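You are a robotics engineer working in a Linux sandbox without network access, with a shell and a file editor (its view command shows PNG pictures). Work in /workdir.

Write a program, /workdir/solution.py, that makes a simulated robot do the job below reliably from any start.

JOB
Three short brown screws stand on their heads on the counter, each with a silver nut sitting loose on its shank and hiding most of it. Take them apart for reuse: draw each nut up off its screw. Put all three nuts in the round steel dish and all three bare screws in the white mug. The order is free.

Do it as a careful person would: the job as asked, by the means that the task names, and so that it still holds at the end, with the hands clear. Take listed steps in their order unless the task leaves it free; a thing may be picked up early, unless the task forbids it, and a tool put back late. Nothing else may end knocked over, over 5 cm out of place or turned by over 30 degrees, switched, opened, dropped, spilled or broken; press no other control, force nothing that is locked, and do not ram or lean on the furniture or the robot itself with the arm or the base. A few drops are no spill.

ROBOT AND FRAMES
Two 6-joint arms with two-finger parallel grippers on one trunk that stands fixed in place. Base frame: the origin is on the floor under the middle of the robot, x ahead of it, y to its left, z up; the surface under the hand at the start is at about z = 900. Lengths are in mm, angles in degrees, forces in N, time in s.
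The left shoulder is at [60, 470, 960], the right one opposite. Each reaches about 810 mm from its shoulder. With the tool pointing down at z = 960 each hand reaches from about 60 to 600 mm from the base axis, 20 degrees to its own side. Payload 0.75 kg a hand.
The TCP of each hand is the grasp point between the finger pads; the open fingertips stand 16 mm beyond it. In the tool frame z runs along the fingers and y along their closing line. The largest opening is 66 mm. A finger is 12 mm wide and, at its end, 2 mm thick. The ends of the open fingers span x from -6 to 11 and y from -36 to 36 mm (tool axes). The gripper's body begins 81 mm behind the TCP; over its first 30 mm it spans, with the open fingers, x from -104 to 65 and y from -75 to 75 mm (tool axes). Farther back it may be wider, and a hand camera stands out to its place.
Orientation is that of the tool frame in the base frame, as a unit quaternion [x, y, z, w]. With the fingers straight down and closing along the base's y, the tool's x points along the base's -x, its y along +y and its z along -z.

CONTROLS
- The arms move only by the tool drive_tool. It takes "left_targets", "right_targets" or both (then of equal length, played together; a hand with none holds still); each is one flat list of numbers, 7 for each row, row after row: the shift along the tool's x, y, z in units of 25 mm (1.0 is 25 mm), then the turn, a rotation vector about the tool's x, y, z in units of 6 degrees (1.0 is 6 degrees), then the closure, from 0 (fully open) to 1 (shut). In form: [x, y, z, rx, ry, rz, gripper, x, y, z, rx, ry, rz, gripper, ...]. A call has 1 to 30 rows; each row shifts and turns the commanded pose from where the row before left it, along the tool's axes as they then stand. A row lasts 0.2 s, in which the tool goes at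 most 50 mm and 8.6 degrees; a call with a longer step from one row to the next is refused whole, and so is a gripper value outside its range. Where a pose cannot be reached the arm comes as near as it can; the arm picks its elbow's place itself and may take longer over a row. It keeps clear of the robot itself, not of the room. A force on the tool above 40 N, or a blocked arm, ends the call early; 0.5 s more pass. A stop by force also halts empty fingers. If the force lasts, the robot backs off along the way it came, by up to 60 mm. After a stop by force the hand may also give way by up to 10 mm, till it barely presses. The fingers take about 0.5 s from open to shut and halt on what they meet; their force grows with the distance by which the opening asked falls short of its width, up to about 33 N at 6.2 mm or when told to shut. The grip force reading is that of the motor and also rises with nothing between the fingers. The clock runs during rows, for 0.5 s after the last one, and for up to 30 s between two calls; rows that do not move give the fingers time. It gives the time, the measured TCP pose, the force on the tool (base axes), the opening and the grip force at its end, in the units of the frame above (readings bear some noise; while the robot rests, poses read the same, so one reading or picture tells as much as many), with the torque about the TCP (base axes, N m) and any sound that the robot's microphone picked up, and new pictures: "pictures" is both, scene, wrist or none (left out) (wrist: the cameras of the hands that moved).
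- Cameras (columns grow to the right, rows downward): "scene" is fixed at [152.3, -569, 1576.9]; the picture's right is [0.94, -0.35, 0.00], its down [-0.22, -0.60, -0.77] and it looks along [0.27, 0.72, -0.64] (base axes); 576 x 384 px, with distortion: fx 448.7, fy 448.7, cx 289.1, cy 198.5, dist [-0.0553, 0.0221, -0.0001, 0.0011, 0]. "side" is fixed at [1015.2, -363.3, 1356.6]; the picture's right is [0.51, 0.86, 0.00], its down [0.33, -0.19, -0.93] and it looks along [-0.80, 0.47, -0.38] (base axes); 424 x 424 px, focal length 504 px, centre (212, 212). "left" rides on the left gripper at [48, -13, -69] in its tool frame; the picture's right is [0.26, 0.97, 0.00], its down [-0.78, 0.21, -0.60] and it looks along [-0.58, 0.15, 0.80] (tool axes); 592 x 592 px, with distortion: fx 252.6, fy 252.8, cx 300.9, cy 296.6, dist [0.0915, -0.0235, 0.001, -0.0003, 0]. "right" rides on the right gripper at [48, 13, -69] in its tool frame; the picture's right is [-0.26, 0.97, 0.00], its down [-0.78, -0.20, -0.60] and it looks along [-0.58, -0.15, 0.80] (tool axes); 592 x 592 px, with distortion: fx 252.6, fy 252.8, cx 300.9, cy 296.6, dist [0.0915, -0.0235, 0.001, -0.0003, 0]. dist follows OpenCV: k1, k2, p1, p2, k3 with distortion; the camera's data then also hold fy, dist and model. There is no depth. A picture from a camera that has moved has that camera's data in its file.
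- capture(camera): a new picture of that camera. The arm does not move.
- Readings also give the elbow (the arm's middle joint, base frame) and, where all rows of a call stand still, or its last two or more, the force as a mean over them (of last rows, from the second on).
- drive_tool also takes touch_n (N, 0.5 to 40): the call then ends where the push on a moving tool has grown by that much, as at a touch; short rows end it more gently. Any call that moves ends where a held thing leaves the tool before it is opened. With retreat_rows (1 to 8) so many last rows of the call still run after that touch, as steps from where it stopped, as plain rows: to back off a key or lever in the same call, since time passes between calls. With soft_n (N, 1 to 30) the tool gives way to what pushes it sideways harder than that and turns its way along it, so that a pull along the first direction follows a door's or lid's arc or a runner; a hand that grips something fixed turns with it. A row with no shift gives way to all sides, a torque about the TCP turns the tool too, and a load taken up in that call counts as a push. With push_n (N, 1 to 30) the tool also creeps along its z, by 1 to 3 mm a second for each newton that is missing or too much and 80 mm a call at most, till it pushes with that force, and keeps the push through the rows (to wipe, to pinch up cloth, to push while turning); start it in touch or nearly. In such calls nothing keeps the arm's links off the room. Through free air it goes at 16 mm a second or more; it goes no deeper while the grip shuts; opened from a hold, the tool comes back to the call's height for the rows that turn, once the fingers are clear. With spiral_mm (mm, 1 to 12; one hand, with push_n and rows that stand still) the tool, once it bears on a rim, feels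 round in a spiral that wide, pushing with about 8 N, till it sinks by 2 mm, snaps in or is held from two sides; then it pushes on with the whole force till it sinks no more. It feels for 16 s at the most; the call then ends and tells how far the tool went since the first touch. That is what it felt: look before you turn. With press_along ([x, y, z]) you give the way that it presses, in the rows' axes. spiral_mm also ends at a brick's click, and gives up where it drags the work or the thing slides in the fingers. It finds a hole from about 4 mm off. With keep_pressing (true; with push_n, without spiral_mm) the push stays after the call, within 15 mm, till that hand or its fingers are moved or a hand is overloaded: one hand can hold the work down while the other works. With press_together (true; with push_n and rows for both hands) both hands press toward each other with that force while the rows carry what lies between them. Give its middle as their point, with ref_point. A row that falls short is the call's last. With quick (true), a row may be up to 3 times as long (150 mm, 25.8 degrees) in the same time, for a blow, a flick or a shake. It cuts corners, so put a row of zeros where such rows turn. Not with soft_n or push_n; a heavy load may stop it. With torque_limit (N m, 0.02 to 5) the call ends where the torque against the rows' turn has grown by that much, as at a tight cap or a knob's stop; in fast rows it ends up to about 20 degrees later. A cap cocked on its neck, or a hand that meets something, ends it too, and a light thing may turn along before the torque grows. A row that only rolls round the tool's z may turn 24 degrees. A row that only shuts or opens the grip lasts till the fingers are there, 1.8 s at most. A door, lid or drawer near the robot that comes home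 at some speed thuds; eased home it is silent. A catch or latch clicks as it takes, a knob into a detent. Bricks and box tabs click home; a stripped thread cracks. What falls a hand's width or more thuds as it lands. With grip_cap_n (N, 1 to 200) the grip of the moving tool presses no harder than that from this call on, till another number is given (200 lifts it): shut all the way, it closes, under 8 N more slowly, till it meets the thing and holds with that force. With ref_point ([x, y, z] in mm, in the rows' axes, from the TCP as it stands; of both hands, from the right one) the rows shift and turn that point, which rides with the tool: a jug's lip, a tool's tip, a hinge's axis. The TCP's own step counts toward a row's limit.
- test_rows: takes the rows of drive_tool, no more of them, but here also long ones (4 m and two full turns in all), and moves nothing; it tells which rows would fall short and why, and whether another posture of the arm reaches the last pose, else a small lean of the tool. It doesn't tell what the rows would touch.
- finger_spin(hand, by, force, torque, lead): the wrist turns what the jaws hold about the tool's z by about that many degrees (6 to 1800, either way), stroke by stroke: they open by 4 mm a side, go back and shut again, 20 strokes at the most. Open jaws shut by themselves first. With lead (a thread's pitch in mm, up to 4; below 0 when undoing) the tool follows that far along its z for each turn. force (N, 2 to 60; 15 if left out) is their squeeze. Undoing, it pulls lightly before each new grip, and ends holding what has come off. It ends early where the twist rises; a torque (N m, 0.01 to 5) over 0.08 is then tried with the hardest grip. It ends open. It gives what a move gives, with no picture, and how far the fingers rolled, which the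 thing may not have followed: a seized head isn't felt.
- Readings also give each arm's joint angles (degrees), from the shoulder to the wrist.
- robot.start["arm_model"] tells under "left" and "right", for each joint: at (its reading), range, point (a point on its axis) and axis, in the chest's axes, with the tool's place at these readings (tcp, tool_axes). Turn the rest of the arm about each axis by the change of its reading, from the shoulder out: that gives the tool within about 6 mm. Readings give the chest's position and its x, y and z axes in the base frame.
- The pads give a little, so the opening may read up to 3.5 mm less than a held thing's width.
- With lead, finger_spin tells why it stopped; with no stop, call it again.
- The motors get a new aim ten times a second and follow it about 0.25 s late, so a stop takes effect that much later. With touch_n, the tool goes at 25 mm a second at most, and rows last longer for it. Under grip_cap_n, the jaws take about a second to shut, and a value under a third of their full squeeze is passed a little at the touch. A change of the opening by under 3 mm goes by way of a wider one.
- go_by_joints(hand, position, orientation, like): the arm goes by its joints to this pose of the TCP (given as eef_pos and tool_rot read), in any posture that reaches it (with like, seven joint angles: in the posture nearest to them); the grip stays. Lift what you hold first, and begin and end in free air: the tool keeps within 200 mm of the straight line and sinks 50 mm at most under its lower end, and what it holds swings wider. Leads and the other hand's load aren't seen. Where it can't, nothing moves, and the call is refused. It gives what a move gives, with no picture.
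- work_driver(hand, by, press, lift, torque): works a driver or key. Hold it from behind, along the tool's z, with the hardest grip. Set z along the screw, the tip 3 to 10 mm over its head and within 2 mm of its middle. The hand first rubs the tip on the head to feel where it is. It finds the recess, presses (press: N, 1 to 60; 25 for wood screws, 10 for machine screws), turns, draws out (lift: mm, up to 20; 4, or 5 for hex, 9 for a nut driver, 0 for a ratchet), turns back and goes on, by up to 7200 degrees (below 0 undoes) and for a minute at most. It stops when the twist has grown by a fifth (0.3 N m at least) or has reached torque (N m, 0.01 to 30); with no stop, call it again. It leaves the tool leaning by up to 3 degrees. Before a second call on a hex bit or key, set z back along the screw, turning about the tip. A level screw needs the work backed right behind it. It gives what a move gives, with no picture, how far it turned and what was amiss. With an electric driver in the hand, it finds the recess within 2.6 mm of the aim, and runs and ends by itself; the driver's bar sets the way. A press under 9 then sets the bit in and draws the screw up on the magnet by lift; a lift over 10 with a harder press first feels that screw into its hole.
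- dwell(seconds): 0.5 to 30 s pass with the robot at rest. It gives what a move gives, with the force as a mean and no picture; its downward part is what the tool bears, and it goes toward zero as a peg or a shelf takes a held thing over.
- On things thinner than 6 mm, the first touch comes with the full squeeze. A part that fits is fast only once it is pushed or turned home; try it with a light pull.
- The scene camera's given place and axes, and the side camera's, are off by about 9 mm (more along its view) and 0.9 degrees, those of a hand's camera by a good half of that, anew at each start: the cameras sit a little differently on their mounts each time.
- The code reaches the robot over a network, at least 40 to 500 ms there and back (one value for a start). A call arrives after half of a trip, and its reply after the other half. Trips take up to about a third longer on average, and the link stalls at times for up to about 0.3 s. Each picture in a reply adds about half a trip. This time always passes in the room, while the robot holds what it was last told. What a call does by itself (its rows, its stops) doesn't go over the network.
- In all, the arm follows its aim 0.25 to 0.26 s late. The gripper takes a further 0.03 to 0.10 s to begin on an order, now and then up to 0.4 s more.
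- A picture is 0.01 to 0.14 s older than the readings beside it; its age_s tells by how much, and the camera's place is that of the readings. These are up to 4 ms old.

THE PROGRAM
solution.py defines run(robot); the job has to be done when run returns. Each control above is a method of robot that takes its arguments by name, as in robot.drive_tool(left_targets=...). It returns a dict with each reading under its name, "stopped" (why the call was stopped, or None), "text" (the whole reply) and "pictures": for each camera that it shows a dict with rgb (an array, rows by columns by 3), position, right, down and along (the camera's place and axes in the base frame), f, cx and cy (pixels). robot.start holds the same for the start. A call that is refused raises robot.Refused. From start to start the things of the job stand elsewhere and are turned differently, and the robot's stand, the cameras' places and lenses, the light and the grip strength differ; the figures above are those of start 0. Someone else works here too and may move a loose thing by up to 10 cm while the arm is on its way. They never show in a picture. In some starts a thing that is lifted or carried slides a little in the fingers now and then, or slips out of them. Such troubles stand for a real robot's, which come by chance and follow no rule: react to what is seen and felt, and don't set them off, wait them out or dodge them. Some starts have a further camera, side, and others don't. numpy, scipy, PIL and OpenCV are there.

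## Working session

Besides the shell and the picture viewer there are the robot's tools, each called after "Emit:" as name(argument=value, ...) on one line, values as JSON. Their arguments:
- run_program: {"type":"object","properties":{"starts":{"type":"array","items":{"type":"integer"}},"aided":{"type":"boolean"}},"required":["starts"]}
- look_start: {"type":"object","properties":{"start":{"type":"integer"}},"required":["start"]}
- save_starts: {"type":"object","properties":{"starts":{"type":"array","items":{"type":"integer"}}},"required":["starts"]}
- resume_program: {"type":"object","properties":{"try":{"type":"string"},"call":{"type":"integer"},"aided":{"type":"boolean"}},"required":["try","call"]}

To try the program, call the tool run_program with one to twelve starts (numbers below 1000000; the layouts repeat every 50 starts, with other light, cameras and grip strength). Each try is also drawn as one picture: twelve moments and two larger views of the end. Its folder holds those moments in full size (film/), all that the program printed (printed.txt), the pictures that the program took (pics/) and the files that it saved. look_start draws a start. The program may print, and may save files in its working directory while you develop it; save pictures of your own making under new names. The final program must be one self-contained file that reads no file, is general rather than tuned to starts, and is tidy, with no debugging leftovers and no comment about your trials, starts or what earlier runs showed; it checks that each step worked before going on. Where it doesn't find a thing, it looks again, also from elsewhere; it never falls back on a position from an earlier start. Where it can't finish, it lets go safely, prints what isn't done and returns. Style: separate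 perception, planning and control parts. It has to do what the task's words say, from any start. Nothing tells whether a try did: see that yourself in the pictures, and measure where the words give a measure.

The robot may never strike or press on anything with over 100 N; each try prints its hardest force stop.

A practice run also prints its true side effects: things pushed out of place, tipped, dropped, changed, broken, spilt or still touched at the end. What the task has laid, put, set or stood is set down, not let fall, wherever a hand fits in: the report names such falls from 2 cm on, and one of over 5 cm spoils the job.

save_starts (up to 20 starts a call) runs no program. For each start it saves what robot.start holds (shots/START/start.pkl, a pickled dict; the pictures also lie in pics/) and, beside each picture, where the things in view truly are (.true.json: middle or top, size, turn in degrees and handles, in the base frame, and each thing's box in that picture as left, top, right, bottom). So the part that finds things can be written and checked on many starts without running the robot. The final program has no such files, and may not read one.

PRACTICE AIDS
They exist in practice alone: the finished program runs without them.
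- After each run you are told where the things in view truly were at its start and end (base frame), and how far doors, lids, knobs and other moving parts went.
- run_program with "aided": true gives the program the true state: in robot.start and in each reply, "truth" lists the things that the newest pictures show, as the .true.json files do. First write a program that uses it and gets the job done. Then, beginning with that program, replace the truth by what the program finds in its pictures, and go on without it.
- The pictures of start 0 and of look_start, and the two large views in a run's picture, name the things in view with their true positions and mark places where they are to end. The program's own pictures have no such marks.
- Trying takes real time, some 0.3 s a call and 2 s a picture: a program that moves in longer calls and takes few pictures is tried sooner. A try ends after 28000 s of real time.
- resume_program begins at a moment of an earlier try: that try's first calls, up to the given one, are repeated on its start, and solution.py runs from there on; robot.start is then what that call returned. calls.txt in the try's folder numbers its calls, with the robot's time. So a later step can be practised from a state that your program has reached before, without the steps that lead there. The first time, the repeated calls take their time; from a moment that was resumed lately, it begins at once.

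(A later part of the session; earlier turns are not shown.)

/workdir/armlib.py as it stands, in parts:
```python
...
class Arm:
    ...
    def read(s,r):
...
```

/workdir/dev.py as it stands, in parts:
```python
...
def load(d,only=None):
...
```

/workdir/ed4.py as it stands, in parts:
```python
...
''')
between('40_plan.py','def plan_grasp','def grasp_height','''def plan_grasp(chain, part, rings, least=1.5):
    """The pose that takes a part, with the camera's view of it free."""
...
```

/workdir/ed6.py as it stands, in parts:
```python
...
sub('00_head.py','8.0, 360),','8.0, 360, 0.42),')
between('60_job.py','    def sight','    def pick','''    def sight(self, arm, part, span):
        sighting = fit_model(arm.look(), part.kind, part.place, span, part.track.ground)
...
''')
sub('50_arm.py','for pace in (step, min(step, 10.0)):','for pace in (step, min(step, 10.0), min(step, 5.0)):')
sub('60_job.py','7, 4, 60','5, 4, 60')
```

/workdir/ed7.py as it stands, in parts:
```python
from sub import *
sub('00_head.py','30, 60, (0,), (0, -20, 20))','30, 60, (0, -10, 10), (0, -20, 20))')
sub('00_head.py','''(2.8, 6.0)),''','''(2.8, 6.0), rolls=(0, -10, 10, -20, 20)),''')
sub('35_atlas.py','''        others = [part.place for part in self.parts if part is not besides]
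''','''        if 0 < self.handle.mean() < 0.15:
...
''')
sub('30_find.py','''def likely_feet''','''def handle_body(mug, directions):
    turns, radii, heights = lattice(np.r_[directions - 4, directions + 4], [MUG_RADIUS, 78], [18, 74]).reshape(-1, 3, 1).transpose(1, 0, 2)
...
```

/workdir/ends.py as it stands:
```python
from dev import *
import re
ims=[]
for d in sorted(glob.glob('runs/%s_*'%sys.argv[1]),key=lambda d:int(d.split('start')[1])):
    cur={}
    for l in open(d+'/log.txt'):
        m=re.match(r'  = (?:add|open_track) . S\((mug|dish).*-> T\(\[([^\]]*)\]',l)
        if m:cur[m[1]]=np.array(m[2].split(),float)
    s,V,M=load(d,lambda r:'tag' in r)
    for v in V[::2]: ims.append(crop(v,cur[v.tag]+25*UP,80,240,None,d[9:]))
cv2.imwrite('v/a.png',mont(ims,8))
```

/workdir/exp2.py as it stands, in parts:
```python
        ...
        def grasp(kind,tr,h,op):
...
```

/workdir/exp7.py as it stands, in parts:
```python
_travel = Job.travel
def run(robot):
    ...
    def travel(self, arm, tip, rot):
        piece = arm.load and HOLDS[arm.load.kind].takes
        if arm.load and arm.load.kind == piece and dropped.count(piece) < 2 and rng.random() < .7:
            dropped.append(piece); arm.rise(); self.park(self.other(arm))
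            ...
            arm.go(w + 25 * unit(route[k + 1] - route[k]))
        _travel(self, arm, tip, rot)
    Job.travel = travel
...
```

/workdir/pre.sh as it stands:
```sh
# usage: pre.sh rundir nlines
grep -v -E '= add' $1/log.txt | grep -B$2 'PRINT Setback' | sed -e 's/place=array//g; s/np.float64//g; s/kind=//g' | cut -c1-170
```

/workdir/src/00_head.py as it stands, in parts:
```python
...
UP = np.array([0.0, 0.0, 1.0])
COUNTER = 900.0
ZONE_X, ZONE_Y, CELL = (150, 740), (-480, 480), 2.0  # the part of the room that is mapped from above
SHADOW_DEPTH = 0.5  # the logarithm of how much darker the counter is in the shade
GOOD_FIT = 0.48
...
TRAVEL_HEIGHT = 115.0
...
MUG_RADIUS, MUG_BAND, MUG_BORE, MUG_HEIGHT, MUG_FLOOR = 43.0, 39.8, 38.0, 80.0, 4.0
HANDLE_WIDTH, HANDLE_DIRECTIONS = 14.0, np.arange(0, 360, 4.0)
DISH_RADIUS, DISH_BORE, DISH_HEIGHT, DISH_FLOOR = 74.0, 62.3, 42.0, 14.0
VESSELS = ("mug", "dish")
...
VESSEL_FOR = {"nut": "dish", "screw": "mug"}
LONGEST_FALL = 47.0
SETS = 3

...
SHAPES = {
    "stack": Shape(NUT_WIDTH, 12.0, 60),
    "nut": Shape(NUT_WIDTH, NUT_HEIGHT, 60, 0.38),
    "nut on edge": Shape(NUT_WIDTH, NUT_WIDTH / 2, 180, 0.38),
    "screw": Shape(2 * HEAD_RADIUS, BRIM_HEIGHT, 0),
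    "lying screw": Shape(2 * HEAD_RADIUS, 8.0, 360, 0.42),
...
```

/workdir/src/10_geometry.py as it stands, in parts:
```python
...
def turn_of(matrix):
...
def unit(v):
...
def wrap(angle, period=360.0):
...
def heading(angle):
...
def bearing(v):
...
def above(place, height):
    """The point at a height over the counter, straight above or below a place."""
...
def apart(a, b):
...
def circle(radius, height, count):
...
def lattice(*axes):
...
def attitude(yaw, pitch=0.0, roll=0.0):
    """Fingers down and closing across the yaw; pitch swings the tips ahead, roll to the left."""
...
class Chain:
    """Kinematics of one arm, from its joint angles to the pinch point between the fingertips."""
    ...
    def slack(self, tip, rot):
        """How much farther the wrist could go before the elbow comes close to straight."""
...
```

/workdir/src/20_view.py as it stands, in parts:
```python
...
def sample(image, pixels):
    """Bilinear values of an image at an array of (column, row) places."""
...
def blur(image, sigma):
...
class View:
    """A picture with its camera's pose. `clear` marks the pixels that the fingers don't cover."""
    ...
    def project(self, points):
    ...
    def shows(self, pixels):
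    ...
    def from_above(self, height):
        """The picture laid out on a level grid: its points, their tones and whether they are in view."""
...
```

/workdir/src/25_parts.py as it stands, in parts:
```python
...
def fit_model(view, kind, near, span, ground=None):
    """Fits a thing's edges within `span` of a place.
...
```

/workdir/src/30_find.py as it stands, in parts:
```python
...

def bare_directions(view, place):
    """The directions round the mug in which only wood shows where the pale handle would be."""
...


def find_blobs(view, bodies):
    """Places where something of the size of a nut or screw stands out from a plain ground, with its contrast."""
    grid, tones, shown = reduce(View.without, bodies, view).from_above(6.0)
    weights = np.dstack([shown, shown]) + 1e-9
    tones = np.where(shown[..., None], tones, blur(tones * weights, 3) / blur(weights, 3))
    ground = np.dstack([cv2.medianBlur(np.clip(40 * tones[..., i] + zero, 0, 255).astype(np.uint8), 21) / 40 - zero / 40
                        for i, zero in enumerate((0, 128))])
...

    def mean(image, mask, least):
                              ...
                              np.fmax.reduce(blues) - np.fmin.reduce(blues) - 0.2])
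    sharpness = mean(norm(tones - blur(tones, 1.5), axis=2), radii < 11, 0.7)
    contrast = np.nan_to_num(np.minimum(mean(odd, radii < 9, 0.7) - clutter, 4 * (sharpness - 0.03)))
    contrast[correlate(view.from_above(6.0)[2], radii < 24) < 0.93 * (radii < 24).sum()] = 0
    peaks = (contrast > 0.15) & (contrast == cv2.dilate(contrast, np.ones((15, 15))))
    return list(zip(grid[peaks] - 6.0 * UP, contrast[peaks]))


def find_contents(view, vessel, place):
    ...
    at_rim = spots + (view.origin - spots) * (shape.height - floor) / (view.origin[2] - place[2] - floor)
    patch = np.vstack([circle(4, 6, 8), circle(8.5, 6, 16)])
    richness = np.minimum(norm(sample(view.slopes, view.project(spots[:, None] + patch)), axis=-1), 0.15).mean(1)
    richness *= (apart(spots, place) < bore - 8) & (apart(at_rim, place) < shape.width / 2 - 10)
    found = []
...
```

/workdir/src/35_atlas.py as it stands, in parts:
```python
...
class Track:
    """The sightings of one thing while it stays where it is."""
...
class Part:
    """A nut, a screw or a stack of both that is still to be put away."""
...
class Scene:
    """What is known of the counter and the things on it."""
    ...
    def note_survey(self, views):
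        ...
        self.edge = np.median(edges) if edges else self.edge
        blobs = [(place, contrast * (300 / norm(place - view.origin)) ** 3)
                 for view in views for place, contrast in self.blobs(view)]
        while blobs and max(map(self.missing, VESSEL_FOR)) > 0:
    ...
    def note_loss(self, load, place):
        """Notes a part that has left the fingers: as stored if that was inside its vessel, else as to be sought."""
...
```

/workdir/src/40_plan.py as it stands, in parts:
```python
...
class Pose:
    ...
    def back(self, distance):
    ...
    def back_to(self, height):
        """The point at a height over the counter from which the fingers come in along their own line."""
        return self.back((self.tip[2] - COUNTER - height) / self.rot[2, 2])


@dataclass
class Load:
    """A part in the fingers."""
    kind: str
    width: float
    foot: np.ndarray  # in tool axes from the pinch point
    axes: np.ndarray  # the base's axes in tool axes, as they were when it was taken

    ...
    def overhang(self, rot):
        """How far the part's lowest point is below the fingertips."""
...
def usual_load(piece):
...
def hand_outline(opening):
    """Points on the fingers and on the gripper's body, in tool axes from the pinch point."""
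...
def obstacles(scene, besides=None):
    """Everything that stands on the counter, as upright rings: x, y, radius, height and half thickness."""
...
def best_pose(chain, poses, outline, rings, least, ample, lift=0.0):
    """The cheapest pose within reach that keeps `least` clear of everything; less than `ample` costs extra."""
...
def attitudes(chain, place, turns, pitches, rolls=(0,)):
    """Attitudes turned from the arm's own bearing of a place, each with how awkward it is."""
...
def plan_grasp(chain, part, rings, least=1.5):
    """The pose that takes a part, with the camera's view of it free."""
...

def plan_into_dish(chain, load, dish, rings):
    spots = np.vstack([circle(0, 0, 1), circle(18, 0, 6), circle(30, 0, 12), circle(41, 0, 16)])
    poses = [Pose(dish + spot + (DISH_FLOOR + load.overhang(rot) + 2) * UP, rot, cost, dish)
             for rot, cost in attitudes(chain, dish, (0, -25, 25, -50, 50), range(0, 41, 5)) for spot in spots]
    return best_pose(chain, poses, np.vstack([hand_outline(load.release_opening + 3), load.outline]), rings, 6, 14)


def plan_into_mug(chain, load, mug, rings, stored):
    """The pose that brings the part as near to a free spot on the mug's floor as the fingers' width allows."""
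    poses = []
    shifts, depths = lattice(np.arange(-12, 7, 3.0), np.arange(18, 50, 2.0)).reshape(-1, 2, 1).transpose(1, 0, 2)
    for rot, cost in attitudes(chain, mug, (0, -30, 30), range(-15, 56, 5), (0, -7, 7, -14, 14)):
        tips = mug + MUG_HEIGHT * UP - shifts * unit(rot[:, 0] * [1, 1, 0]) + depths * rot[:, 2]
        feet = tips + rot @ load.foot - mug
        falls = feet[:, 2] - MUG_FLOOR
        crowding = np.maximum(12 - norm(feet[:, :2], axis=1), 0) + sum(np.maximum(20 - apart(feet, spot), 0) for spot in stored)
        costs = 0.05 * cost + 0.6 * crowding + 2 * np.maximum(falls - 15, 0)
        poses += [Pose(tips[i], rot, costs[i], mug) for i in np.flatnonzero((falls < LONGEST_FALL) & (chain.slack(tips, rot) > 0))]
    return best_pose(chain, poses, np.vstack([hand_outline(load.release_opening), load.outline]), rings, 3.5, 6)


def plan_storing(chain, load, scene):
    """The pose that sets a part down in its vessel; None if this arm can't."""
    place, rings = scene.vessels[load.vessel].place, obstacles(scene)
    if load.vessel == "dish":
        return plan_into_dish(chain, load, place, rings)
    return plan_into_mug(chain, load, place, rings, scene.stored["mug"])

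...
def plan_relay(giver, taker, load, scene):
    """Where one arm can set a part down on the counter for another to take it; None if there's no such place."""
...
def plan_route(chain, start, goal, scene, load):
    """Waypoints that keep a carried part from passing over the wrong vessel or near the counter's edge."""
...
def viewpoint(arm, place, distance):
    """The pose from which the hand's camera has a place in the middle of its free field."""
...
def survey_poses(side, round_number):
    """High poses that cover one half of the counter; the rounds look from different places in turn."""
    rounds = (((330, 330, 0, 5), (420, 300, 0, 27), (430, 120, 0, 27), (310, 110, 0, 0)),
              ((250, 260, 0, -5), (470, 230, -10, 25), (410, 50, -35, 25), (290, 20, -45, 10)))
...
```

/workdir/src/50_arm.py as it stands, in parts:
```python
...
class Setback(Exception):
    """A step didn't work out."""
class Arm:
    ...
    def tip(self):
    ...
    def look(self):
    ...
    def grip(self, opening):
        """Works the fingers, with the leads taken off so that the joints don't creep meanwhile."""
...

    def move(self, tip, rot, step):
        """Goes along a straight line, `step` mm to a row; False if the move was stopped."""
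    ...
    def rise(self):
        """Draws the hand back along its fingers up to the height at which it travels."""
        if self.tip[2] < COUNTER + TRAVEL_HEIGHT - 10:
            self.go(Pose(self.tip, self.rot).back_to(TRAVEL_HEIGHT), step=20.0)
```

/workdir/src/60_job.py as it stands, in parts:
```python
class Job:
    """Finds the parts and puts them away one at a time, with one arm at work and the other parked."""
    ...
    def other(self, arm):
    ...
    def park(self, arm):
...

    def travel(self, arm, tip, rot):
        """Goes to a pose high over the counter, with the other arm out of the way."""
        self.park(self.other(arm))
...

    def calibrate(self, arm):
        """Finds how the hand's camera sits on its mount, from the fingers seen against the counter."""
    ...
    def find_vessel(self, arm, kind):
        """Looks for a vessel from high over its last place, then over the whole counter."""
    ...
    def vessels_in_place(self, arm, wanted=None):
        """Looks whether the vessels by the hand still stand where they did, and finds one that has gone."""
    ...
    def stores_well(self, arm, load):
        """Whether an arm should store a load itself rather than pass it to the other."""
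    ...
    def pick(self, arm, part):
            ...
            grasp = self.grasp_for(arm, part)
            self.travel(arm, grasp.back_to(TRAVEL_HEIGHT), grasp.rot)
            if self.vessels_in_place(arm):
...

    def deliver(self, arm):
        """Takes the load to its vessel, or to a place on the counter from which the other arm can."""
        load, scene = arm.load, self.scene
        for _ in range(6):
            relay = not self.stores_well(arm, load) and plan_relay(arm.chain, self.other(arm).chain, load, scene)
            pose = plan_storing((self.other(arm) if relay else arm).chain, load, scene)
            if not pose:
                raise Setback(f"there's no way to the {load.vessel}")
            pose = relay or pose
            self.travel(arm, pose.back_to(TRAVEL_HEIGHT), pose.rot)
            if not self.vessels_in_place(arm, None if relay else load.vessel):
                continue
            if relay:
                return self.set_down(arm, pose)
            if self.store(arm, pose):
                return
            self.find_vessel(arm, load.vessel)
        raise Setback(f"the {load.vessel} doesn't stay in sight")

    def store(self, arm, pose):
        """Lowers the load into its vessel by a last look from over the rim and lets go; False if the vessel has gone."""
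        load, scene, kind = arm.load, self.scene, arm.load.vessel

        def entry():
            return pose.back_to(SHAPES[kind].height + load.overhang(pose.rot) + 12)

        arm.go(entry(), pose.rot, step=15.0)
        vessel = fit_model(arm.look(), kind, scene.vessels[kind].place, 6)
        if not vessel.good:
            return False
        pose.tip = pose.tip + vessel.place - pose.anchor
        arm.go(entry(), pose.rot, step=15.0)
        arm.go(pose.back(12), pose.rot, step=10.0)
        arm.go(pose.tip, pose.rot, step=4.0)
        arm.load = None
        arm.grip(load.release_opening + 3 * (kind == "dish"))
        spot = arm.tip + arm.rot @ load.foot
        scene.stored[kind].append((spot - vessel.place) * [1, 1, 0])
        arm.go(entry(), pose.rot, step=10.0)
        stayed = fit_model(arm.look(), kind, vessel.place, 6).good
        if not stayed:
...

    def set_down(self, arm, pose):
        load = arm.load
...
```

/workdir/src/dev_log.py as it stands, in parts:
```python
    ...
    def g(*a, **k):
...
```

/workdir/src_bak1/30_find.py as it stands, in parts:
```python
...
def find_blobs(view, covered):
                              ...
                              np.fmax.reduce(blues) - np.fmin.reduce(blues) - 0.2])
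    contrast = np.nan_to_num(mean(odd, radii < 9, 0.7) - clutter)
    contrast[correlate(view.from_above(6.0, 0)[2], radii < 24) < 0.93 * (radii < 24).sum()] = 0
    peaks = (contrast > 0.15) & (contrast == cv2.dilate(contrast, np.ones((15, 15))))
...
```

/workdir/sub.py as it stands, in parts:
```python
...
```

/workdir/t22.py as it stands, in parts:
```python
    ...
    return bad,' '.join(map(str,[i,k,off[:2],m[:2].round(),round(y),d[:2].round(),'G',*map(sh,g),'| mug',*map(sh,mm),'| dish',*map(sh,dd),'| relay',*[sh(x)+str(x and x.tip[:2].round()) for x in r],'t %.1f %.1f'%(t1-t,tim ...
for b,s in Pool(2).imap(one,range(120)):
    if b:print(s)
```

```bash
cd /workdir && python3 - <<'EOF'
from sub import *
sub('30_find.py','''    weights = np.dstack([shown, shown]) + 1e-9
    tones = np.where(shown[..., None], tones, blur(tones * weights, 3) / blur(weights, 3))
''','')
sub('30_find.py','''    sharpness = mean(norm(tones - blur(tones, 1.5), axis=2), radii < 11, 0.7)
    contrast = np.nan_to_num(np.minimum(mean(odd, radii < 9, 0.7) - clutter, 4 * (sharpness - 0.03)))
''','''    contrast = np.nan_to_num(mean(odd, radii < 9, 0.7) - clutter)
''')
sub('30_find.py','''    return list(zip(grid[peaks] - 6.0 * UP, contrast[peaks]))
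''','''    blobs = [(place, value * min((edge_richness(rest, place) - 0.04) / 0.05, 1))  # shadows have no sharp edges
             for place, value in zip(grid[peaks] - 6.0 * UP, contrast[peaks])]
    return [blob for blob in blobs if blob[1] > 0]
''')
sub('30_find.py','''    grid, tones, shown = reduce(View.without, bodies, view).from_above(6.0)
''','''    rest = reduce(View.without, bodies, view)
    grid, tones, shown = rest.from_above(6.0)
''')
sub('30_find.py','''def find_blobs(''','''def edge_richness(view, places):
    """How full of sharp edges the picture is where a part would be that stood at each place."""
    pixels = view.project(places[..., None, :] + np.vstack([circle(radius, 6, 16) for radius in (3, 6, 9)]))
    return (np.minimum(norm(sample(view.slopes, pixels), axis=-1), 0.15) * view.shows(pixels)).mean(-1)


def find_blobs(''')
sub('30_find.py','''    patch = np.vstack([circle(4, 6, 8), circle(8.5, 6, 16)])
    richness = np.minimum(norm(sample(view.slopes, view.project(spots[:, None] + patch)), axis=-1), 0.15).mean(1)
    richness *= (apart''','''    richness = edge_richness(view, spots) * (apart''')
sub('40_plan.py','(310, 110, 0, 0)),','(310, 110, 0, 0), (370, 10, -15, 12)),')
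EOF
export OMP_NUM_THREADS=1; timeout 570 python3 t32.py "01[245]" | cut -d'|' -f2,3 | tr '\n' ';'; sed -i 's/range(120)/range(240)/' t22.py; timeout 400 python3 t22.py | cut -c1-260
```

```text
 (355,-249) 0.58 n2 | (719,328) 0.09 n2 ; (446,204) 0.89 n4 | (712,380) 0.11 n3 ; (418,-204) 0.61 n4 | (511,6) 0.11 n3 ; (498,258) 1.27 n4 | (720,302) 0.26 n4 ; (299,-150) 1.01 n3 | (696,352) 0.27 n4 ; (359,-196) 0.59 n2 | (720,378) 0.08 n2 ; (354,-248) 0.55 n2 | (707,332) 0.08 n2 ; (355,-202) 0.75 n3 | (714,382) 0.15 n4 ; (312,-251) 0.86 n3 | (688,342) 0.16 n5; (353,-248) 0.52 n2 | (717,332) 0.10 n2 ; (392,258) 0.92 n3 | (698,-431) 0.26 n5 ; (360,-143) 0.96 n3 | (541,28) 0.08 n2 ; (409,-201) 0.69 n3 | (720,251) 0.53 n6 ; (398,215) 0.99 n4 | (673,390) 0.18 n5 ; (363,-200) 0.83 n4 | (660,342) 0.01 n1; (359,-148) 0.73 n3; (310,-196) 0.99 n3 | (688,392) 0.16 n4 ; (365,-152) 1.23 n3 | (720,432) 0.03 n1 ; (309,-250) 1.00 n4 | (675,333) 0.18 n4 ; (363,-195) 0.96 n4 | (502,-2) 0.05 n1 ; (353,-250) 0.57 n2 | (714,326) 0.09 n2 ; (305,-144) 0.98 n4 | (697,-426) 0.28 n5 ; (355,-137) 0.98 n3 | (720,434) 0.06 n2 ; (405,-201) 0.59 n3 | (719,253) 0.56 n6 ; (392,214) 0.79 n3 | (672,390) 0.19 n5; (357,-247) 0.78 n3 | (672,204) 0.08 n1 ;52 1 [50 50] [611.  -7.] -47 [437.  62.] G  0/  1  0/  1  8/  8 | mug    --       --    | dish  0/  0 20/ 22 | relay 25/ 12[415. -72.]  0/ 32[403. -72.] t 0.3 1.7
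53 1 [50  0] [632. -50.] 95 [402.  11.] G  0/  1  0/  0  4/  4 | mug    --       --    | dish  5/  5 10/ 10 | relay 35/ 22[ 415. -120.] 40/ 35[427. 144.] t 0.5 1.4
69 1 [-50  50] [595.  -7.] 63 [505. 146.] G  0/  3  0/  0  0/  1 | mug    --       --    | dish  0/  0    --    | relay  5/  2[315. -24.]  0/  4[315. -24.] t 0.7 0.0
126 2 [-50   0] [ 557. -143.] -43 [655. -16.] G  0/  2  0/  1  0/  1 | mug    --    20/ 15 | dish    --       --    | relay  5/  2[315. -24.]  0/  4[315. -24.] t 0.2 0.0
132 2 [50  0] [527. -68.] 44 [648.  48.] G  0/  1  0/  0  4/  4 | mug    --    20/ 23 | dish    --       --    | relay 20/ 14[415. -48.] 25/ 14[415.  72.] t 0.5 0.2
209 2 [50  0] [426. -57.] -7 [638. -28.] G  0/  1  0/  0  4/  4 | mug 30/ 42 10/  9 | dish    --       --    | relay  5/ 32[403.  48.] 30/ 19[415. 108.] t 1.2 7.7
```

```bash
cd /workdir && python3 - <<'EOF'
from sub import *
between('40_plan.py','def plan_into_dish','def plan_storing','''def plan_into_dish(chain, load, dish, rings):
    """The pose that sets a part on the dish's floor, or holds it as close over the floor as the arm reaches."""
    spots = np.vstack([circle(0, 0, 1), circle(18, 0, 6), circle(30, 0, 12), circle(41, 0, 16)])
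    outline = np.vstack([hand_outline(load.release_opening + 3), load.outline])
    for gap in (2, 14, 26, 38):
        poses = [Pose(dish + spot + (DISH_FLOOR + load.overhang(rot) + gap) * UP, rot, cost + 4 * (gap - 2), dish)
                 for rot, cost in attitudes(chain, dish, (0, -25, 25, -50, 50), range(0, 71, 5)) for spot in spots]
        pose = best_pose(chain, poses, outline, rings, 6, 14)
        if pose:
            return pose
    return None


def plan_into_mug(chain, load, mug, rings, stored):
    """The pose that brings the part as near to a free spot on the mug's floor as the fingers' width allows."""
    poses = []
    shifts, depths = lattice(np.arange(-12, 19, 3.0), np.arange(-6, 50, 2.0)).reshape(-1, 2, 1).transpose(1, 0, 2)
    for rot, cost in attitudes(chain, mug, (0, -30, 30), range(-15, 71, 5), (0, -7, 7, -14, 14)):
        tips = mug + MUG_HEIGHT * UP - shifts * unit(rot[:, 0] * [1, 1, 0]) + depths * rot[:, 2]
        feet = tips + rot @ load.foot - mug
        crowding = np.maximum(12 - norm(feet[:, :2], axis=1), 0) + sum(np.maximum(20 - apart(feet, spot), 0) for spot in stored)
        costs = 0.05 * cost + 0.6 * crowding + 2 * np.maximum(feet[:, 2] - MUG_FLOOR - 15, 0)
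        poses += [Pose(tips[i], rot, costs[i], mug) for i in np.flatnonzero(chain.slack(tips, rot) > 0)]
    return best_pose(chain, poses, np.vstack([hand_outline(load.release_opening), load.outline]), rings, 3.5, 6)


''')
sub('00_head.py','LONGEST_FALL = 47.0\n','')
sub('35_atlas.py','''        blobs = [(place, contrast * (300 / norm(place - view.origin)) ** 3)
''','''        blobs = [(place, contrast * (300 / norm(place - view.origin)) ** 3 * (1 if norm(place[:2]) < WORKING_RANGE else 0.3))
''')
sub('00_head.py','SHADOW_DEPTH =','WORKING_RANGE = 680.0  # from the base axis; what lies beyond is less likely to belong to the job\nSHADOW_DEPTH =')
EOF
cat > t34.py <<'EOF'
from dev import *
import time
s,V,M=load('runs/014_start66',[0])
c=Chain(s,'right')
for D in range(560,800,30):
    P=above(c.shoulder+D*heading(40.),0);o=[]
    for k,piece,other in(('mug','screw','dish'),('dish','nut','mug')):
        sc=Scene([]);sc.vessels={k:Track(P),other:Track(np.array([452,335,900.]))};sc.handle=abs(wrap(HANDLE_DIRECTIONS-220))<8
        L=usual_load(piece);t=time.time();g=plan_storing(c,L,sc)
        o.append(g and '%s cost %.0f tilt %.0f foot %s t %.1f'%(k,g.cost,np.degrees(np.arccos(-g.rot[2,2])),(g.tip+g.rot@L.foot-P).round(),time.time()-t))
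    print(D,o)
EOF
python3 t34.py
```

```text
560 ['mug cost 9 tilt 10 foot [ 8.  7. 22.] t 0.1', 'dish cost 0 tilt 0 foot [-26. -15.  16.] t 0.0']
590 ['mug cost 13 tilt 15 foot [12. 10. 23.] t 0.1', 'dish cost 10 tilt 10 foot [-18.   0.  18.] t 0.0']
620 ['mug cost 26 tilt 20 foot [15. 13. 25.] t 0.3', 'dish cost 15 tilt 15 foot [ -9. -15.  18.] t 0.0']
650 ['mug cost 44 tilt 30 foot [16. 14. 38.] t 0.5', 'dish cost 21 tilt 20 foot [ -8. -15.  19.] t 0.0']
680 ['mug cost 65 tilt 40 foot [18. 15. 49.] t 0.8', 'dish cost 35 tilt 35 foot [ 1.  1. 21.] t 0.0']
710 ['mug cost 84 tilt 50 foot [21. 17. 58.] t 0.9', 'dish cost 43 tilt 40 foot [ 1.  1. 22.] t 0.1']
740 ['mug cost 105 tilt 55 foot [10.  8. 69.] t 0.8', 'dish cost 66 tilt 50 foot [ 1.  1. 23.] t 0.1']
770 ['mug cost 126 tilt 65 foot [10.  8. 75.] t 0.3', 'dish cost 120 tilt 55 foot [ -8. -15.  36.] t 0.2']
```

```bash
cd /workdir && python3 - <<'EOF'
from sub import *
between('60_job.py','    def deliver','    def set_down','''    def deliver(self, arm):
        """Takes the load to its vessel, or to a place on the counter from which the other arm can."""
        load, scene = arm.load, self.scene
        for _ in range(6):
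            relay = not self.stores_well(arm, load) and plan_relay(arm.chain, self.other(arm).chain, load, scene)
            pose = plan_storing((self.other(arm) if relay else arm).chain, load, scene)
            if not pose:
                raise Setback(f"there's no way to the {load.vessel}")
            if relay:
                self.travel(arm, relay.overhead)
                if self.vessels_in_place(arm):
                    return self.set_down(arm, relay)
            else:
                self.travel(arm, pose.overhead if pose.tilt < 28 else viewpoint(arm, pose.anchor, 290))
                if self.vessels_in_place(arm, load.vessel) and self.store(arm, pose):
                    return None
        raise Setback(f"the {load.vessel} doesn't stay in sight")

    def store(self, arm, pose):
        """Lowers the load into its vessel by a last look from over the rim and lets go; False if the vessel has gone."""
        load, scene, kind = arm.load, self.scene, arm.load.vessel
        place = scene.vessels[kind].place

        def check_from_rim():
            arm.go(pose.back_to(SHAPES[kind].height + load.overhang(pose.rot) + 12), pose.rot, step=12.0)
            return confirm_vessel(arm.look(), kind, place)

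        self.travel(arm, pose.overhead)
        place = check_from_rim()
        if place is None:
            self.find_vessel(arm, kind)
            return False
        arm.go(arm.tip + place - pose.anchor, pose.rot, step=12.0)
        pose = Pose(pose.tip + place - pose.anchor, pose.rot)
        arm.go(pose.back(12), pose.rot, step=10.0)
        arm.go(pose.tip, pose.rot, step=4.0)
        spot = arm.tip + arm.rot @ load.foot
        arm.release(load.release_opening + 3 * (kind == "dish"))
        scene.stored[kind].append((spot - place) * [1, 1, 0])
        if check_from_rim() is None:
            scene.stored[kind].pop()
            self.find_vessel(arm, kind)
            scene.note_loss(load, spot)
        return True

''')
sub('60_job.py','''        arm.go(arm.tip + place - pose.anchor, pose.rot, step=12.0)
        pose = Pose(pose.tip + place - pose.anchor, pose.rot)
''','''        pose = Pose(pose.tip + place - pose.anchor, pose.rot)
        go_over_rim()
''')
sub('60_job.py','''        def check_from_rim():
''','''        def go_over_rim():
''')
sub('60_job.py','''            return confirm_vessel(arm.look(), kind, place)
''','')
sub('60_job.py','''        place = scene.vessels[kind].place

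        def go''','''
        def go''')
sub('60_job.py','''        place = check_from_rim()
''','''        go_over_rim()
        place = confirm_vessel(arm.look(), kind, scene.vessels[kind].place)
''')
sub('60_job.py','''        if check_from_rim() is None:
''','''        go_over_rim()
        if confirm_vessel(arm.look(), kind, place) is None:
''')
sub('60_job.py','''        arm.load = None
        arm.grip(load.release_opening + 6)
''','''        arm.release(load.release_opening + 6)
''')
sub('50_arm.py','''    def move(self''','''    def release(self, opening):
        self.load = None
        self.grip(opening)

    def move(self''')
between('60_job.py','    def travel','    def calibrate','''    def travel(self, arm, pose):
        """Goes to a pose high over the counter, with the other arm out of the way."""
        self.park(self.other(arm))
        arm.rise()
        swing = norm(turn_of(arm.rot.T @ pose.rot))
        if swing > 100:
            arm.go(arm.tip, attitude(bearing(arm.tip - arm.chain.shoulder)))
        if swing > 4 or norm(arm.tip - pose.tip) > 8:
            for waypoint in plan_route(arm.chain, arm.tip, pose.tip, self.scene, arm.load) if arm.load else [pose.tip]:
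                arm.go(waypoint, pose.rot)

    def look_from(self, arm, pose):
        self.travel(arm, pose)
        return arm.look()

''')
sub('60_job.py','self.travel(arm, grasp.back_to(TRAVEL_HEIGHT), grasp.rot)','self.travel(arm, grasp.overhead)')
sub('60_job.py','self.travel(arm, pose.back_to(TRAVEL_HEIGHT), pose.rot)','self.travel(arm, pose.overhead)')
sub('40_plan.py','''        return self.back((self.tip[2] - COUNTER - height) / self.rot[2, 2])
''','''        return self.back((self.tip[2] - COUNTER - height) / self.rot[2, 2])

    @property
    def overhead(self):
        return Pose(self.back_to(TRAVEL_HEIGHT), self.rot)

    @property
    def tilt(self):
        return np.degrees(np.arctan2(norm(self.rot[:2, 2]), -self.rot[2, 2]))
''')
sub('50_arm.py','Pose(self.tip, self.rot).back_to(TRAVEL_HEIGHT)','Pose(self.tip, self.rot).overhead.tip')
sub('30_find.py','''def bare_directions''','''def confirm_vessel(view, kind, place):
    """A vessel's exact place near its known one; None if it has gone. A look from too low can't tell and leaves it as known."""
    if unit(view.origin - place - SHAPES[kind].height * UP)[2] < 0.35:
        return place
    sighting = fit_model(view, kind, place, 6)
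    return sighting.place if sighting.good else None


def bare_directions''')
s=open('exp7.py').read()
s=s.replace("def travel(self, arm, tip, rot):\n","def travel(self, arm, pose):\n        tip, rot = pose.tip, pose.rot\n").replace("_travel(self, arm, tip, rot)","_travel(self, arm, pose)").replace("and rng.random() < .7","and norm(tip - arm.tip) > 60 and rng.random() < .7")
open('exp7.py','w').write(s)
open('exp8.py','w').write('''Job.stores_well = lambda self, arm, load: bool(plan_storing(arm.chain, load, self.scene))
Job.choose_arm = lambda self, part: self.arms[int(part.place[1] < 0)]
'''+open('exp6.py').read())
EOF
sh mk.sh exp8.py
```

```text
(no output)
```

Emit:
run_program(starts=[150,151,163,166])

```text
start 150: the program ran to its end; ended at 511 s after 255 calls; force stops 0; side effects: none; picture: runs/016_start150/film.png
truly, at the start (base frame, mm): nut middle [490.0, -210.0, 910.0], turned -90.0 degrees; steel parts dish middle [504.0, 87.0, 921.0], turned -76.0 degrees; tube screw middle [490.0, -210.0, 911.0], turned -90.0 degrees; enamel mug middle [424.0, -82.0, 940.0], turned -25.0 degrees; nut middle [360.0, -200.0, 910.0], turned -90.0 degrees; tube screw middle [360.0, -200.0, 911.0], turned -90.0 degrees; nut middle [450.0, 210.0, 910.0], turned -90.0 degrees; tube screw middle [450.0, 210.0, 911.0], turned -90.0 degrees
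truly, at the end (base frame, mm): nut middle [499.0, 72.0, 918.0], turned -100.0 degrees; steel parts dish middle [504.0, 87.0, 921.0], turned -76.0 degrees; tube screw middle [408.0, -80.0, 916.0], turned -64.0 degrees; enamel mug middle [424.0, -82.0, 940.0], turned -25.0 degrees; nut middle [507.0, 92.0, 918.0], turned -69.0 degrees; tube screw middle [425.0, -55.0, 911.0], turned -12.0 degrees; nut middle [480.0, 99.0, 918.0], turned -102.0 degrees; lid middle [490.0, -605.0, 1110.0], turned -90.0 degrees; water bottle middle [490.0, -605.0, 1006.0], turned -90.0 degrees; kettle lid middle [378.0, -755.0, 1037.0], turned 180.0 degrees; stove kettle middle [395.0, -755.0, 1012.0], turned 180.0 degrees
Setback with a screw: it isn't where it was.
All nuts are in the dish.
All screws are in the mug.

start 151: the program ran to its end; ended at 467 s after 253 calls; force stops 0; side effects: none; picture: runs/016_start151/film.png
truly, at the start (base frame, mm): nut middle [490.0, -160.0, 910.0], turned -90.0 degrees; steel parts dish middle [522.0, 90.0, 921.0], turned -63.0 degrees; tube screw middle [490.0, -160.0, 911.0], turned -90.0 degrees; enamel mug middle [528.0, -77.0, 940.0], turned -3.0 degrees; nut middle [360.0, -150.0, 910.0], turned -90.0 degrees; tube screw middle [360.0, -150.0, 911.0], turned -90.0 degrees; nut middle [450.0, 260.0, 910.0], turned -90.0 degrees; tube screw middle [450.0, 260.0, 911.0], turned -90.0 degrees
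truly, at the end (base frame, mm): nut middle [503.0, 84.0, 918.0], turned -129.0 degrees; steel parts dish middle [522.0, 90.0, 921.0], turned -63.0 degrees; tube screw middle [528.0, -80.0, 916.0], turned -140.0 degrees; enamel mug middle [528.0, -77.0, 940.0], turned -3.0 degrees; nut middle [523.0, 94.0, 918.0], turned -68.0 degrees; tube screw middle [534.0, -60.0, 915.0], turned -97.0 degrees; nut middle [497.0, 104.0, 918.0], turned -100.0 degrees; tube screw middle [523.0, -57.0, 914.0], turned 102.0 degrees; lid middle [490.0, -555.0, 1110.0], turned -90.0 degrees; water bottle middle [490.0, -555.0, 1006.0], turned -90.0 degrees; kettle lid middle [378.0, -705.0, 1037.0], turned 180.0 degrees; stove kettle middle [395.0, -705.0, 1012.0], turned 180.0 degrees
All nuts are in the dish.
All screws are in the mug.

start 163: the program ran to its end; ended at 420 s after 237 calls; force stops 0; side effects: none; picture: runs/016_start163/film.png
truly, at the start (base frame, mm): nut middle [490.0, -210.0, 910.0], turned -90.0 degrees; steel parts dish middle [517.0, 74.0, 921.0], turned 21.0 degrees; tube screw middle [490.0, -210.0, 911.0], turned -90.0 degrees; enamel mug middle [448.0, -84.0, 940.0], turned -177.0 degrees; nut middle [360.0, -200.0, 910.0], turned -90.0 degrees; tube screw middle [360.0, -200.0, 911.0], turned -90.0 degrees; nut middle [450.0, 210.0, 910.0], turned -90.0 degrees; tube screw middle [450.0, 210.0, 911.0], turned -90.0 degrees
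truly, at the end (base frame, mm): nut middle [506.0, 78.0, 922.0], turned -65.0 degrees; steel parts dish middle [517.0, 74.0, 921.0], turned 21.0 degrees; tube screw middle [469.0, -68.0, 916.0], turned -34.0 degrees; enamel mug middle [448.0, -84.0, 940.0], turned -177.0 degrees; nut middle [511.0, 92.0, 918.0], turned -70.0 degrees; tube screw middle [457.0, -83.0, 915.0], turned -92.0 degrees; nut middle [526.0, 58.0, 918.0], turned -101.0 degrees; water bottle middle [490.0, -605.0, 1006.0], turned -90.0 degrees; kettle lid middle [378.0, -755.0, 1037.0], turned 180.0 degrees; stove kettle middle [395.0, -755.0, 1012.0], turned 180.0 degrees; flat screwdriver middle [727.0, 387.0, 912.0], turned 32.0 degrees
All nuts are in the dish.
All screws are in the mug.

start 166: the program ran to its end; ended at 396 s after 249 calls; force stops 0; side effects: none; picture: runs/016_start166/film.png
truly, at the start (base frame, mm): nut middle [490.0, -160.0, 910.0], turned -90.0 degrees; steel parts dish middle [452.0, 135.0, 921.0], turned -83.0 degrees; tube screw middle [490.0, -160.0, 911.0], turned -90.0 degrees; enamel mug middle [488.0, -55.0, 940.0], turned 68.0 degrees; nut middle [360.0, -150.0, 910.0], turned -90.0 degrees; tube screw middle [360.0, -150.0, 911.0], turned -90.0 degrees; nut middle [450.0, 260.0, 910.0], turned -90.0 degrees; tube screw middle [450.0, 260.0, 911.0], turned -90.0 degrees
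truly, at the end (base frame, mm): nut middle [444.0, 122.0, 918.0], turned -124.0 degrees; steel parts dish middle [452.0, 135.0, 921.0], turned -83.0 degrees; tube screw middle [479.0, -48.0, 916.0], turned -93.0 degrees; enamel mug middle [488.0, -55.0, 940.0], turned 68.0 degrees; nut middle [457.0, 141.0, 918.0], turned -65.0 degrees; tube screw middle [490.0, -63.0, 915.0], turned -94.0 degrees; nut middle [427.0, 148.0, 918.0], turned -101.0 degrees; tube screw middle [459.0, -59.0, 916.0], turned -72.0 degrees; lid middle [490.0, -555.0, 1110.0], turned -90.0 degrees; water bottle middle [490.0, -555.0, 1006.0], turned -90.0 degrees; kettle lid middle [378.0, -705.0, 1037.0], turned 180.0 degrees; stove kettle middle [395.0, -705.0, 1012.0], turned 180.0 degrees
All nuts are in the dish.
All screws are in the mug.
```

```bash
cd /workdir; for d in runs/016_*; do echo $d; awk '/^> store/{p=1; s=$0; f=""} /^> put_away|PRINT/{if(p) print s, f; p=0} p&&/fit .*score/{match($0,/score [0-9.]+ share [0-9.]+/); f=f " | " substr($0,RSTART,RLENGTH)} p&&/find_vessel/{f=f " FIND"} p&&/heard/{f=f " HEARD"}' $d/log.txt | cut -c11-170; done; python3 ends.py 016
```

```text
runs/016_start150
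right Pose([511.8  86.  921.6] yaw 51 tilt 40 cost 49)  | score 0.65 share 0.78
right Pose([420.7 -69.4 934. ] yaw 48 tilt 10 cost 9)  | score 0.69 share 0.69 | score 0.68 share 0.65
left Pose([486.  100.2 918.1] yaw -40 tilt 10 cost 15)  | score 0.66 share 0.56 | score 0.68 share 0.58
left Pose([424.1 -89.9 948.3] yaw -57 tilt 30 cost 47)  | score 0.70 share 0.79 | score 0.68 share 0.78
right Pose([502.4  69.2 933. ] yaw 51 tilt 35 cost 94)  | score 0.67 share 0.69 | score 0.63 share 0.63
right Pose([411.4 -80.6 933.2] yaw 48 tilt 0 cost 16)  | score 0.68 share 0.62 | score 0.70 share 0.65
runs/016_start151
right Pose([526.9  87.9 922.5] yaw 50 tilt 45 cost 64)  | score 0.63 share 0.75
right Pose([529.9 -64.5 935.5] yaw 41 tilt 20 cost 16)  | score 0.72 share 0.73 | score 0.72 share 0.68
left Pose([499.7 104.6 919.1] yaw -39 tilt 10 cost 19)  | score 0.67 share 0.55 | score 0.69 share 0.57
left Pose([526.3 -90.1 965.1] yaw -50 tilt 50 cost 85) 
right Pose([499.3  74.1 932.7] yaw 50 tilt 40 cost 101)  | score 0.64 share 0.61
right Pose([519.2 -61.6 935.8] yaw 71 tilt 20 cost 22)  | score 0.76 share 0.73 | score 0.74 share 0.65
runs/016_start163
right Pose([508.9  96.6 921.9] yaw 50 tilt 45 cost 59)  | score 0.63 share 0.81
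right Pose([468.3 -70.8 934.1] yaw 44 tilt 10 cost 10)  | score 0.67 share 0.67 | score 0.64 share 0.62
left Pose([527.7  66.7 918.4] yaw -40 tilt 20 cost 20)  | score 0.58 share 0.55 | score 0.65 share 0.53
left Pose([474.7 -90.2 958.7] yaw -53 tilt 40 cost 60)  | score 0.63 share 0.82 | score 0.63 share 0.78
right Pose([501.4  79.8 934.5] yaw 50 tilt 40 cost 98)  | score 0.66 share 0.73 | score 0.64 share 0.71
right Pose([470.1 -58.1 936.4] yaw 74 tilt 20 cost 17)  | score 0.74 share 0.75 | score 0.74 share 0.71
runs/016_start166
right Pose([453.3 133.3 921.9] yaw 57 tilt 45 cost 52)  | score 0.64 share 0.75
right Pose([488.2 -63.9 935. ] yaw 43 tilt 15 cost 12)  | score 0.73 share 0.67 | score 0.72 share 0.62
right Pose([446.  115.3 921. ] yaw 57 tilt 40 cost 56)  | score 0.63 share 0.60 | score 0.61 share 0.61
right Pose([484.9 -64.4 935.7] yaw 73 tilt 15 cost 18)  | score 0.75 share 0.67 | score 0.74 share 0.62
left Pose([427.9 147.1 915.6] yaw -41 tilt 0 cost 4)  | score 0.71 share 0.51 | score 0.68 share 0.58
left Pose([490.5 -86.9 959.2] yaw -52 tilt 40 cost 72)  | score 0.63 share 0.83 | score 0.65 share 0.89
```

View /workdir/v/a.png

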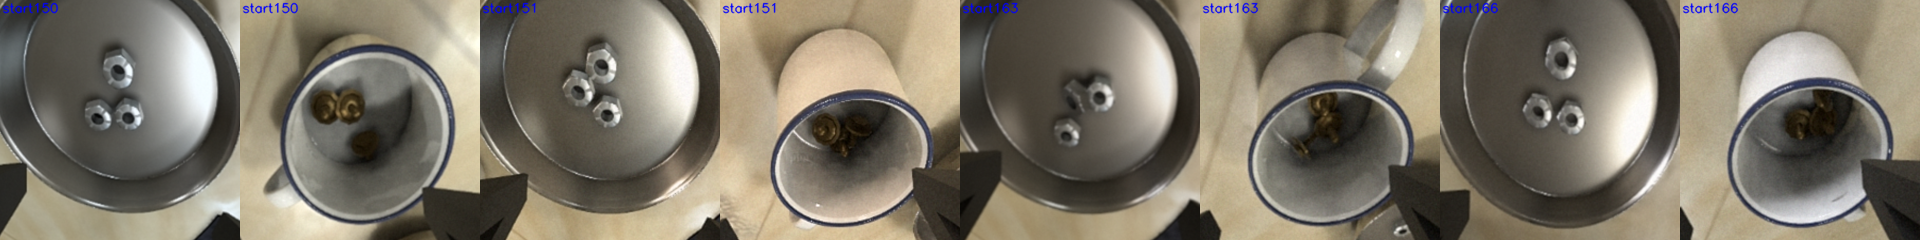

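```bash
cd /workdir && grep -n "^> put_away\|open_track . S(mug\|^> store\|find_vessel" runs/015_start118/log.txt | cut -c1-110; sh pre.sh runs/016_start150 1;  grep -A22 "PRINT Setback" runs/016_start150/log.txt | grep -m1 "identify"; cat > t35.py <<'EOF'
from dev import *
from multiprocessing import Pool
s,V,M=load('runs/014_start66',[0])
C=[Chain(s,k) for k in('left','right')]
LAY=[((409,-75),-25,(504,87)),((511,-76),-3,(522,90)),((376,-118),12,(353,73)),((465,-83),-177,(517,74)),((537,-133),174,(398,32)),((482,-71),68,(452,135)),((392,-103),84,(405,86))]
def one(a):
    (m,h,d),kind,ves,gap=a
    sc=Scene([]);sc.vessels={'mug':Track(above(m,0)),'dish':Track(above(d,0))};sc.handle=abs(wrap(HANDLE_DIRECTIONS-h))<14
    R=obstacles(sc);o=[]
    for an in range(0,360,30):
        P=sc.vessels[ves].place+(SHAPES[ves].width/2+10+gap)*heading(float(an))
        if min(apart(P,m)-53,apart(P,d)-84,apart(P,above(m,0)+60*heading(float(h)))-27)<gap-.1:continue
        o.append(any(plan_grasp(c,Part(kind,P,0.),R) for c in C))
    return o
with Pool(2) as p:
  for kind in 'screw','stack','nut':
    for ves in VESSELS:
        print(kind,ves,[(g,round(np.mean(sum(p.map(one,[(l,kind,ves,g) for l in LAY]),[])),2).item()) for g in(0,10,20,30,45)],flush=True)
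EOF
OMP_NUM_THREADS=1 timeout 550 python3 t35.py
```

```text
12:  = open_track . S(mug [ 384.5 -112.2  891.6] 0.68) -> T([ 386.4 -107.5  899.8] n1) cpu 0.0
46:> put_away . P(stack [392.7 214.9 900. ] sb0)
96:> store . left Pose([405.6  89.5 917.8] yaw -48 tilt 0 cost 0)
107:> put_away . P(screw [400.4 213.2 900. ] sb0)
159:> put_away . P(screw [317.5 -25.4 900. ] sb0)
209:  = open_track . S(mug [ 331.3 -135.4  901.9] 0.77) . -> T([ 331.8 -135.   900.7] n1) cpu 0.0
219:> store . right Pose([ 325.2 -142.9  932.9] yaw 51 tilt 5 cost 6)
230:> put_away . P(stack [ 309.3 -197.4  900. ] sb0)
282:> store . right Pose([389.8  62.6 917.2] yaw 58 tilt 20 cost 30)
293:> put_away . P(screw [ 312.  -195.1  900. ] sb0)
337:> store . right Pose([ 337.9 -127.2  934.8] yaw 51 tilt 15 cost 11)
348:> put_away . P(stack [ 438.7 -207.   900. ] sb0)
406:> put_away . P(nut [316.4 -12.4 900. ] sb0)
455:> store . left Pose([379.1 103.1 916.1] yaw -48 tilt 0 cost 5)
466:> put_away . P(screw [ 441.3 -205.9  900. ] sb0)
511:> store . right Pose([ 316.7 -142.2  933.9] yaw 21 tilt 10 cost 17)
      fit 50 screw near [456.8 208.2 899.5] -> [448.8 201.1 901.8] score 0.03 share 1.00 yaw 0 [0.05 0.04]
PRINT Setback with a screw: it isn't where it was.
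  = identify . . P(screw [456.8 208.2 899.5] sb1) . . -> S(screw [553.3 192.7 898.3] 0.76) cpu 0.6
screw mug [(0, 0.76), (10, 0.87), (20, 0.92), (30, 0.95), (45, 0.96)]
screw dish [(0, 0.69), (10, 0.86), (20, 0.9), (30, 0.93), (45, 0.96)]
stack mug [(0, 0.28), (10, 0.79), (20, 0.84), (30, 0.84), (45, 0.88)]
stack dish [(0, 0.3), (10, 0.63), (20, 0.73), (30, 0.8), (45, 0.9)]
nut mug [(0, 0.68), (10, 0.81), (20, 0.87), (30, 0.89), (45, 0.94)]
nut dish [(0, 0.6), (10, 0.73), (20, 0.84), (30, 0.87), (45, 0.91)]
```

```bash
cd /workdir && cat t14.py | head -30; cat > t36.py <<'EOF'
from t14 import *
from multiprocessing import Pool
def gap(S,p,r,skip=None):
    m,d=(S.vessels[k].place for k in VESSELS);g=[p[0]-r-S.edge+10]
    if skip!='mug':g+=[apart(p,m)-43-r,apart(p,m+60*heading(S.h))-12-r]
    if skip!='dish':g+=[apart(p,d)-74-r]
    return min(g+[apart(p,q.place)-10-r for q in S.parts if q is not skip])
def one(i):
    rng=np.random.default_rng(i);arms,S=layout(i%20);C=L,R=[a.chain for a in arms]
    S.h=bearing(heading(HANDLE_DIRECTIONS[S.handle]).mean(0));out=[]
    rel={'screw':plan_relay(L,R,usual_load('screw'),S),'nut':plan_relay(R,L,usual_load('nut'),S)}
    base=list(S.parts);V=dict(S.vessels)
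    for ev in ['screw']*6+['nut']*3+['rscrew']*4+['rnut']*2+['mug']*5+['dish']*5:
        S.parts=[replace(p,yaw=0.) for p in base];S.vessels=dict(V)
        for _ in range(200):
            dv=heading(rng.uniform(0,360))*rng.uniform(50,100)
            if ev in VESSELS:
                P=V[ev].place+dv
                if gap(S,P,SHAPES[ev].width/2,ev)>6 and (ev=='dish' or gap(S,P+60*heading(S.h),12,ev)>6):
                    S.vessels[ev]=Track(P);T=S.parts;break
            else:
                p=S.parts[rng.integers(3)];P=(above(rel[ev[1:]].tip,0) if ev[0]=='r' else p.place)+dv
                if gap(S,P,10,p)>6: p.place=P;p.kind=ev.lstrip('r');p.yaw=rng.uniform(0,60);T=[p];break
        bad=[p for p in T if not any(plan_grasp(c,p,obstacles(S,p),*eval(sys.argv[1])) for c in (C if p.place[1]>0 else C[::-1]))]
        out.append((ev,bool(bad),bad and '%d %s %s mug %s h %.0f dish %s gap %.0f reach %.0f'%(i%20,ev,bad[0].place[:2].round(),S.vessels['mug'].place[:2].round(),S.h,S.vessels['dish'].place[:2].round(),gap(S,bad[0].place,10,bad[0]),min(apart(c.shoulder,bad[0].place) for c in C))))
    return out
A=sum(Pool(2).map(one,range(60)),[])
for a in A:
    if a[1]:print(a[2])
print(len(A),np.mean([a[1] for a in A]))
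EOF
OMP_NUM_THREADS=1 timeout 550 python3 t36.py "()"
```

```text
from dev import *
import time,types,json
def layout(n):
    start=pickle.load(open(f'shots/{n}/start.pkl','rb'));T=sum((json.load(open(f))['things'] for f in glob.glob(f'shots/{n}/pics/*.true.json')),[])
    arms=[Arm(types.SimpleNamespace(start=start),s) for s in('left','right')];S=Scene(arms);D={t['name']:t for t in T};m=D['enamel mug']
    S.vessels=dict(mug=Track(above(m['centre']-16*heading(m['yaw']),0)),dish=Track(above(D['steel parts dish']['centre'],0)))
    S.handle=abs(wrap(HANDLE_DIRECTIONS-m['yaw']))<14
    N=sorted({tuple(t['centre']) for t in T if t['name']=='nut'});S.parts=[Part('stack',above(c,0),0.) for c in N]
    S.edge=max(c[0] for c in N)-224+13
    return arms,S
def sh(p): return '   --   ' if p is None else '%2.0f/%3.0f'%(np.degrees(np.arccos(-p.rot[2,2]*.999999)),p.cost)
if __name__=='__main__':
  for n in range(20):
    try:arms,S=layout(n)
    except KeyError as e:print(n,e);continue
    L,R=[a.chain for a in arms];t0=time.time()
    g=[sh(plan_grasp(L if p.place[1]>0 else R,p,obstacles(S,p))) for p in S.parts];t1=time.time()
    nut,scr=usual_load('nut'),usual_load('screw')
    m=[plan_storing(c,scr,S) for c in(L,R)];t2=time.time();d=[plan_storing(c,nut,S) for c in(L,R)];t3=time.time()
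    r=[plan_relay(L,R,scr,S),plan_relay(R,L,nut,S)]
    print('%2d'%n,'mug',S.vessels['mug'].place[:2].round(),'dish',S.vessels['dish'].place[:2],'G',*g,'| mug',*map(sh,m),m[1] and 'fall %.0f'%(m[1].tip[2]-scr.overhang(m[1].rot)-904),'| dish',*map(sh,d),'| relay',*[sh(x)+str(x and x.tip[:2].round()) for x in r],'t %.1f %.1f %.1f %.1f'%(t1-t0,t2-t1,t3-t2,time.time()-t3))
5 rnut [424.  48.] mug [400. -45.] h -40 dish [432. 143.] gap 11 reach 557
19 rscrew [400. -77.] mug [ 404. -138.] h -72 dish [394.  17.] gap 8 reach 520
19 mug [ 490. -260.] mug [ 440. -227.] h -72 dish [394.  17.] gap 7 reach 478
1500 0.002
```

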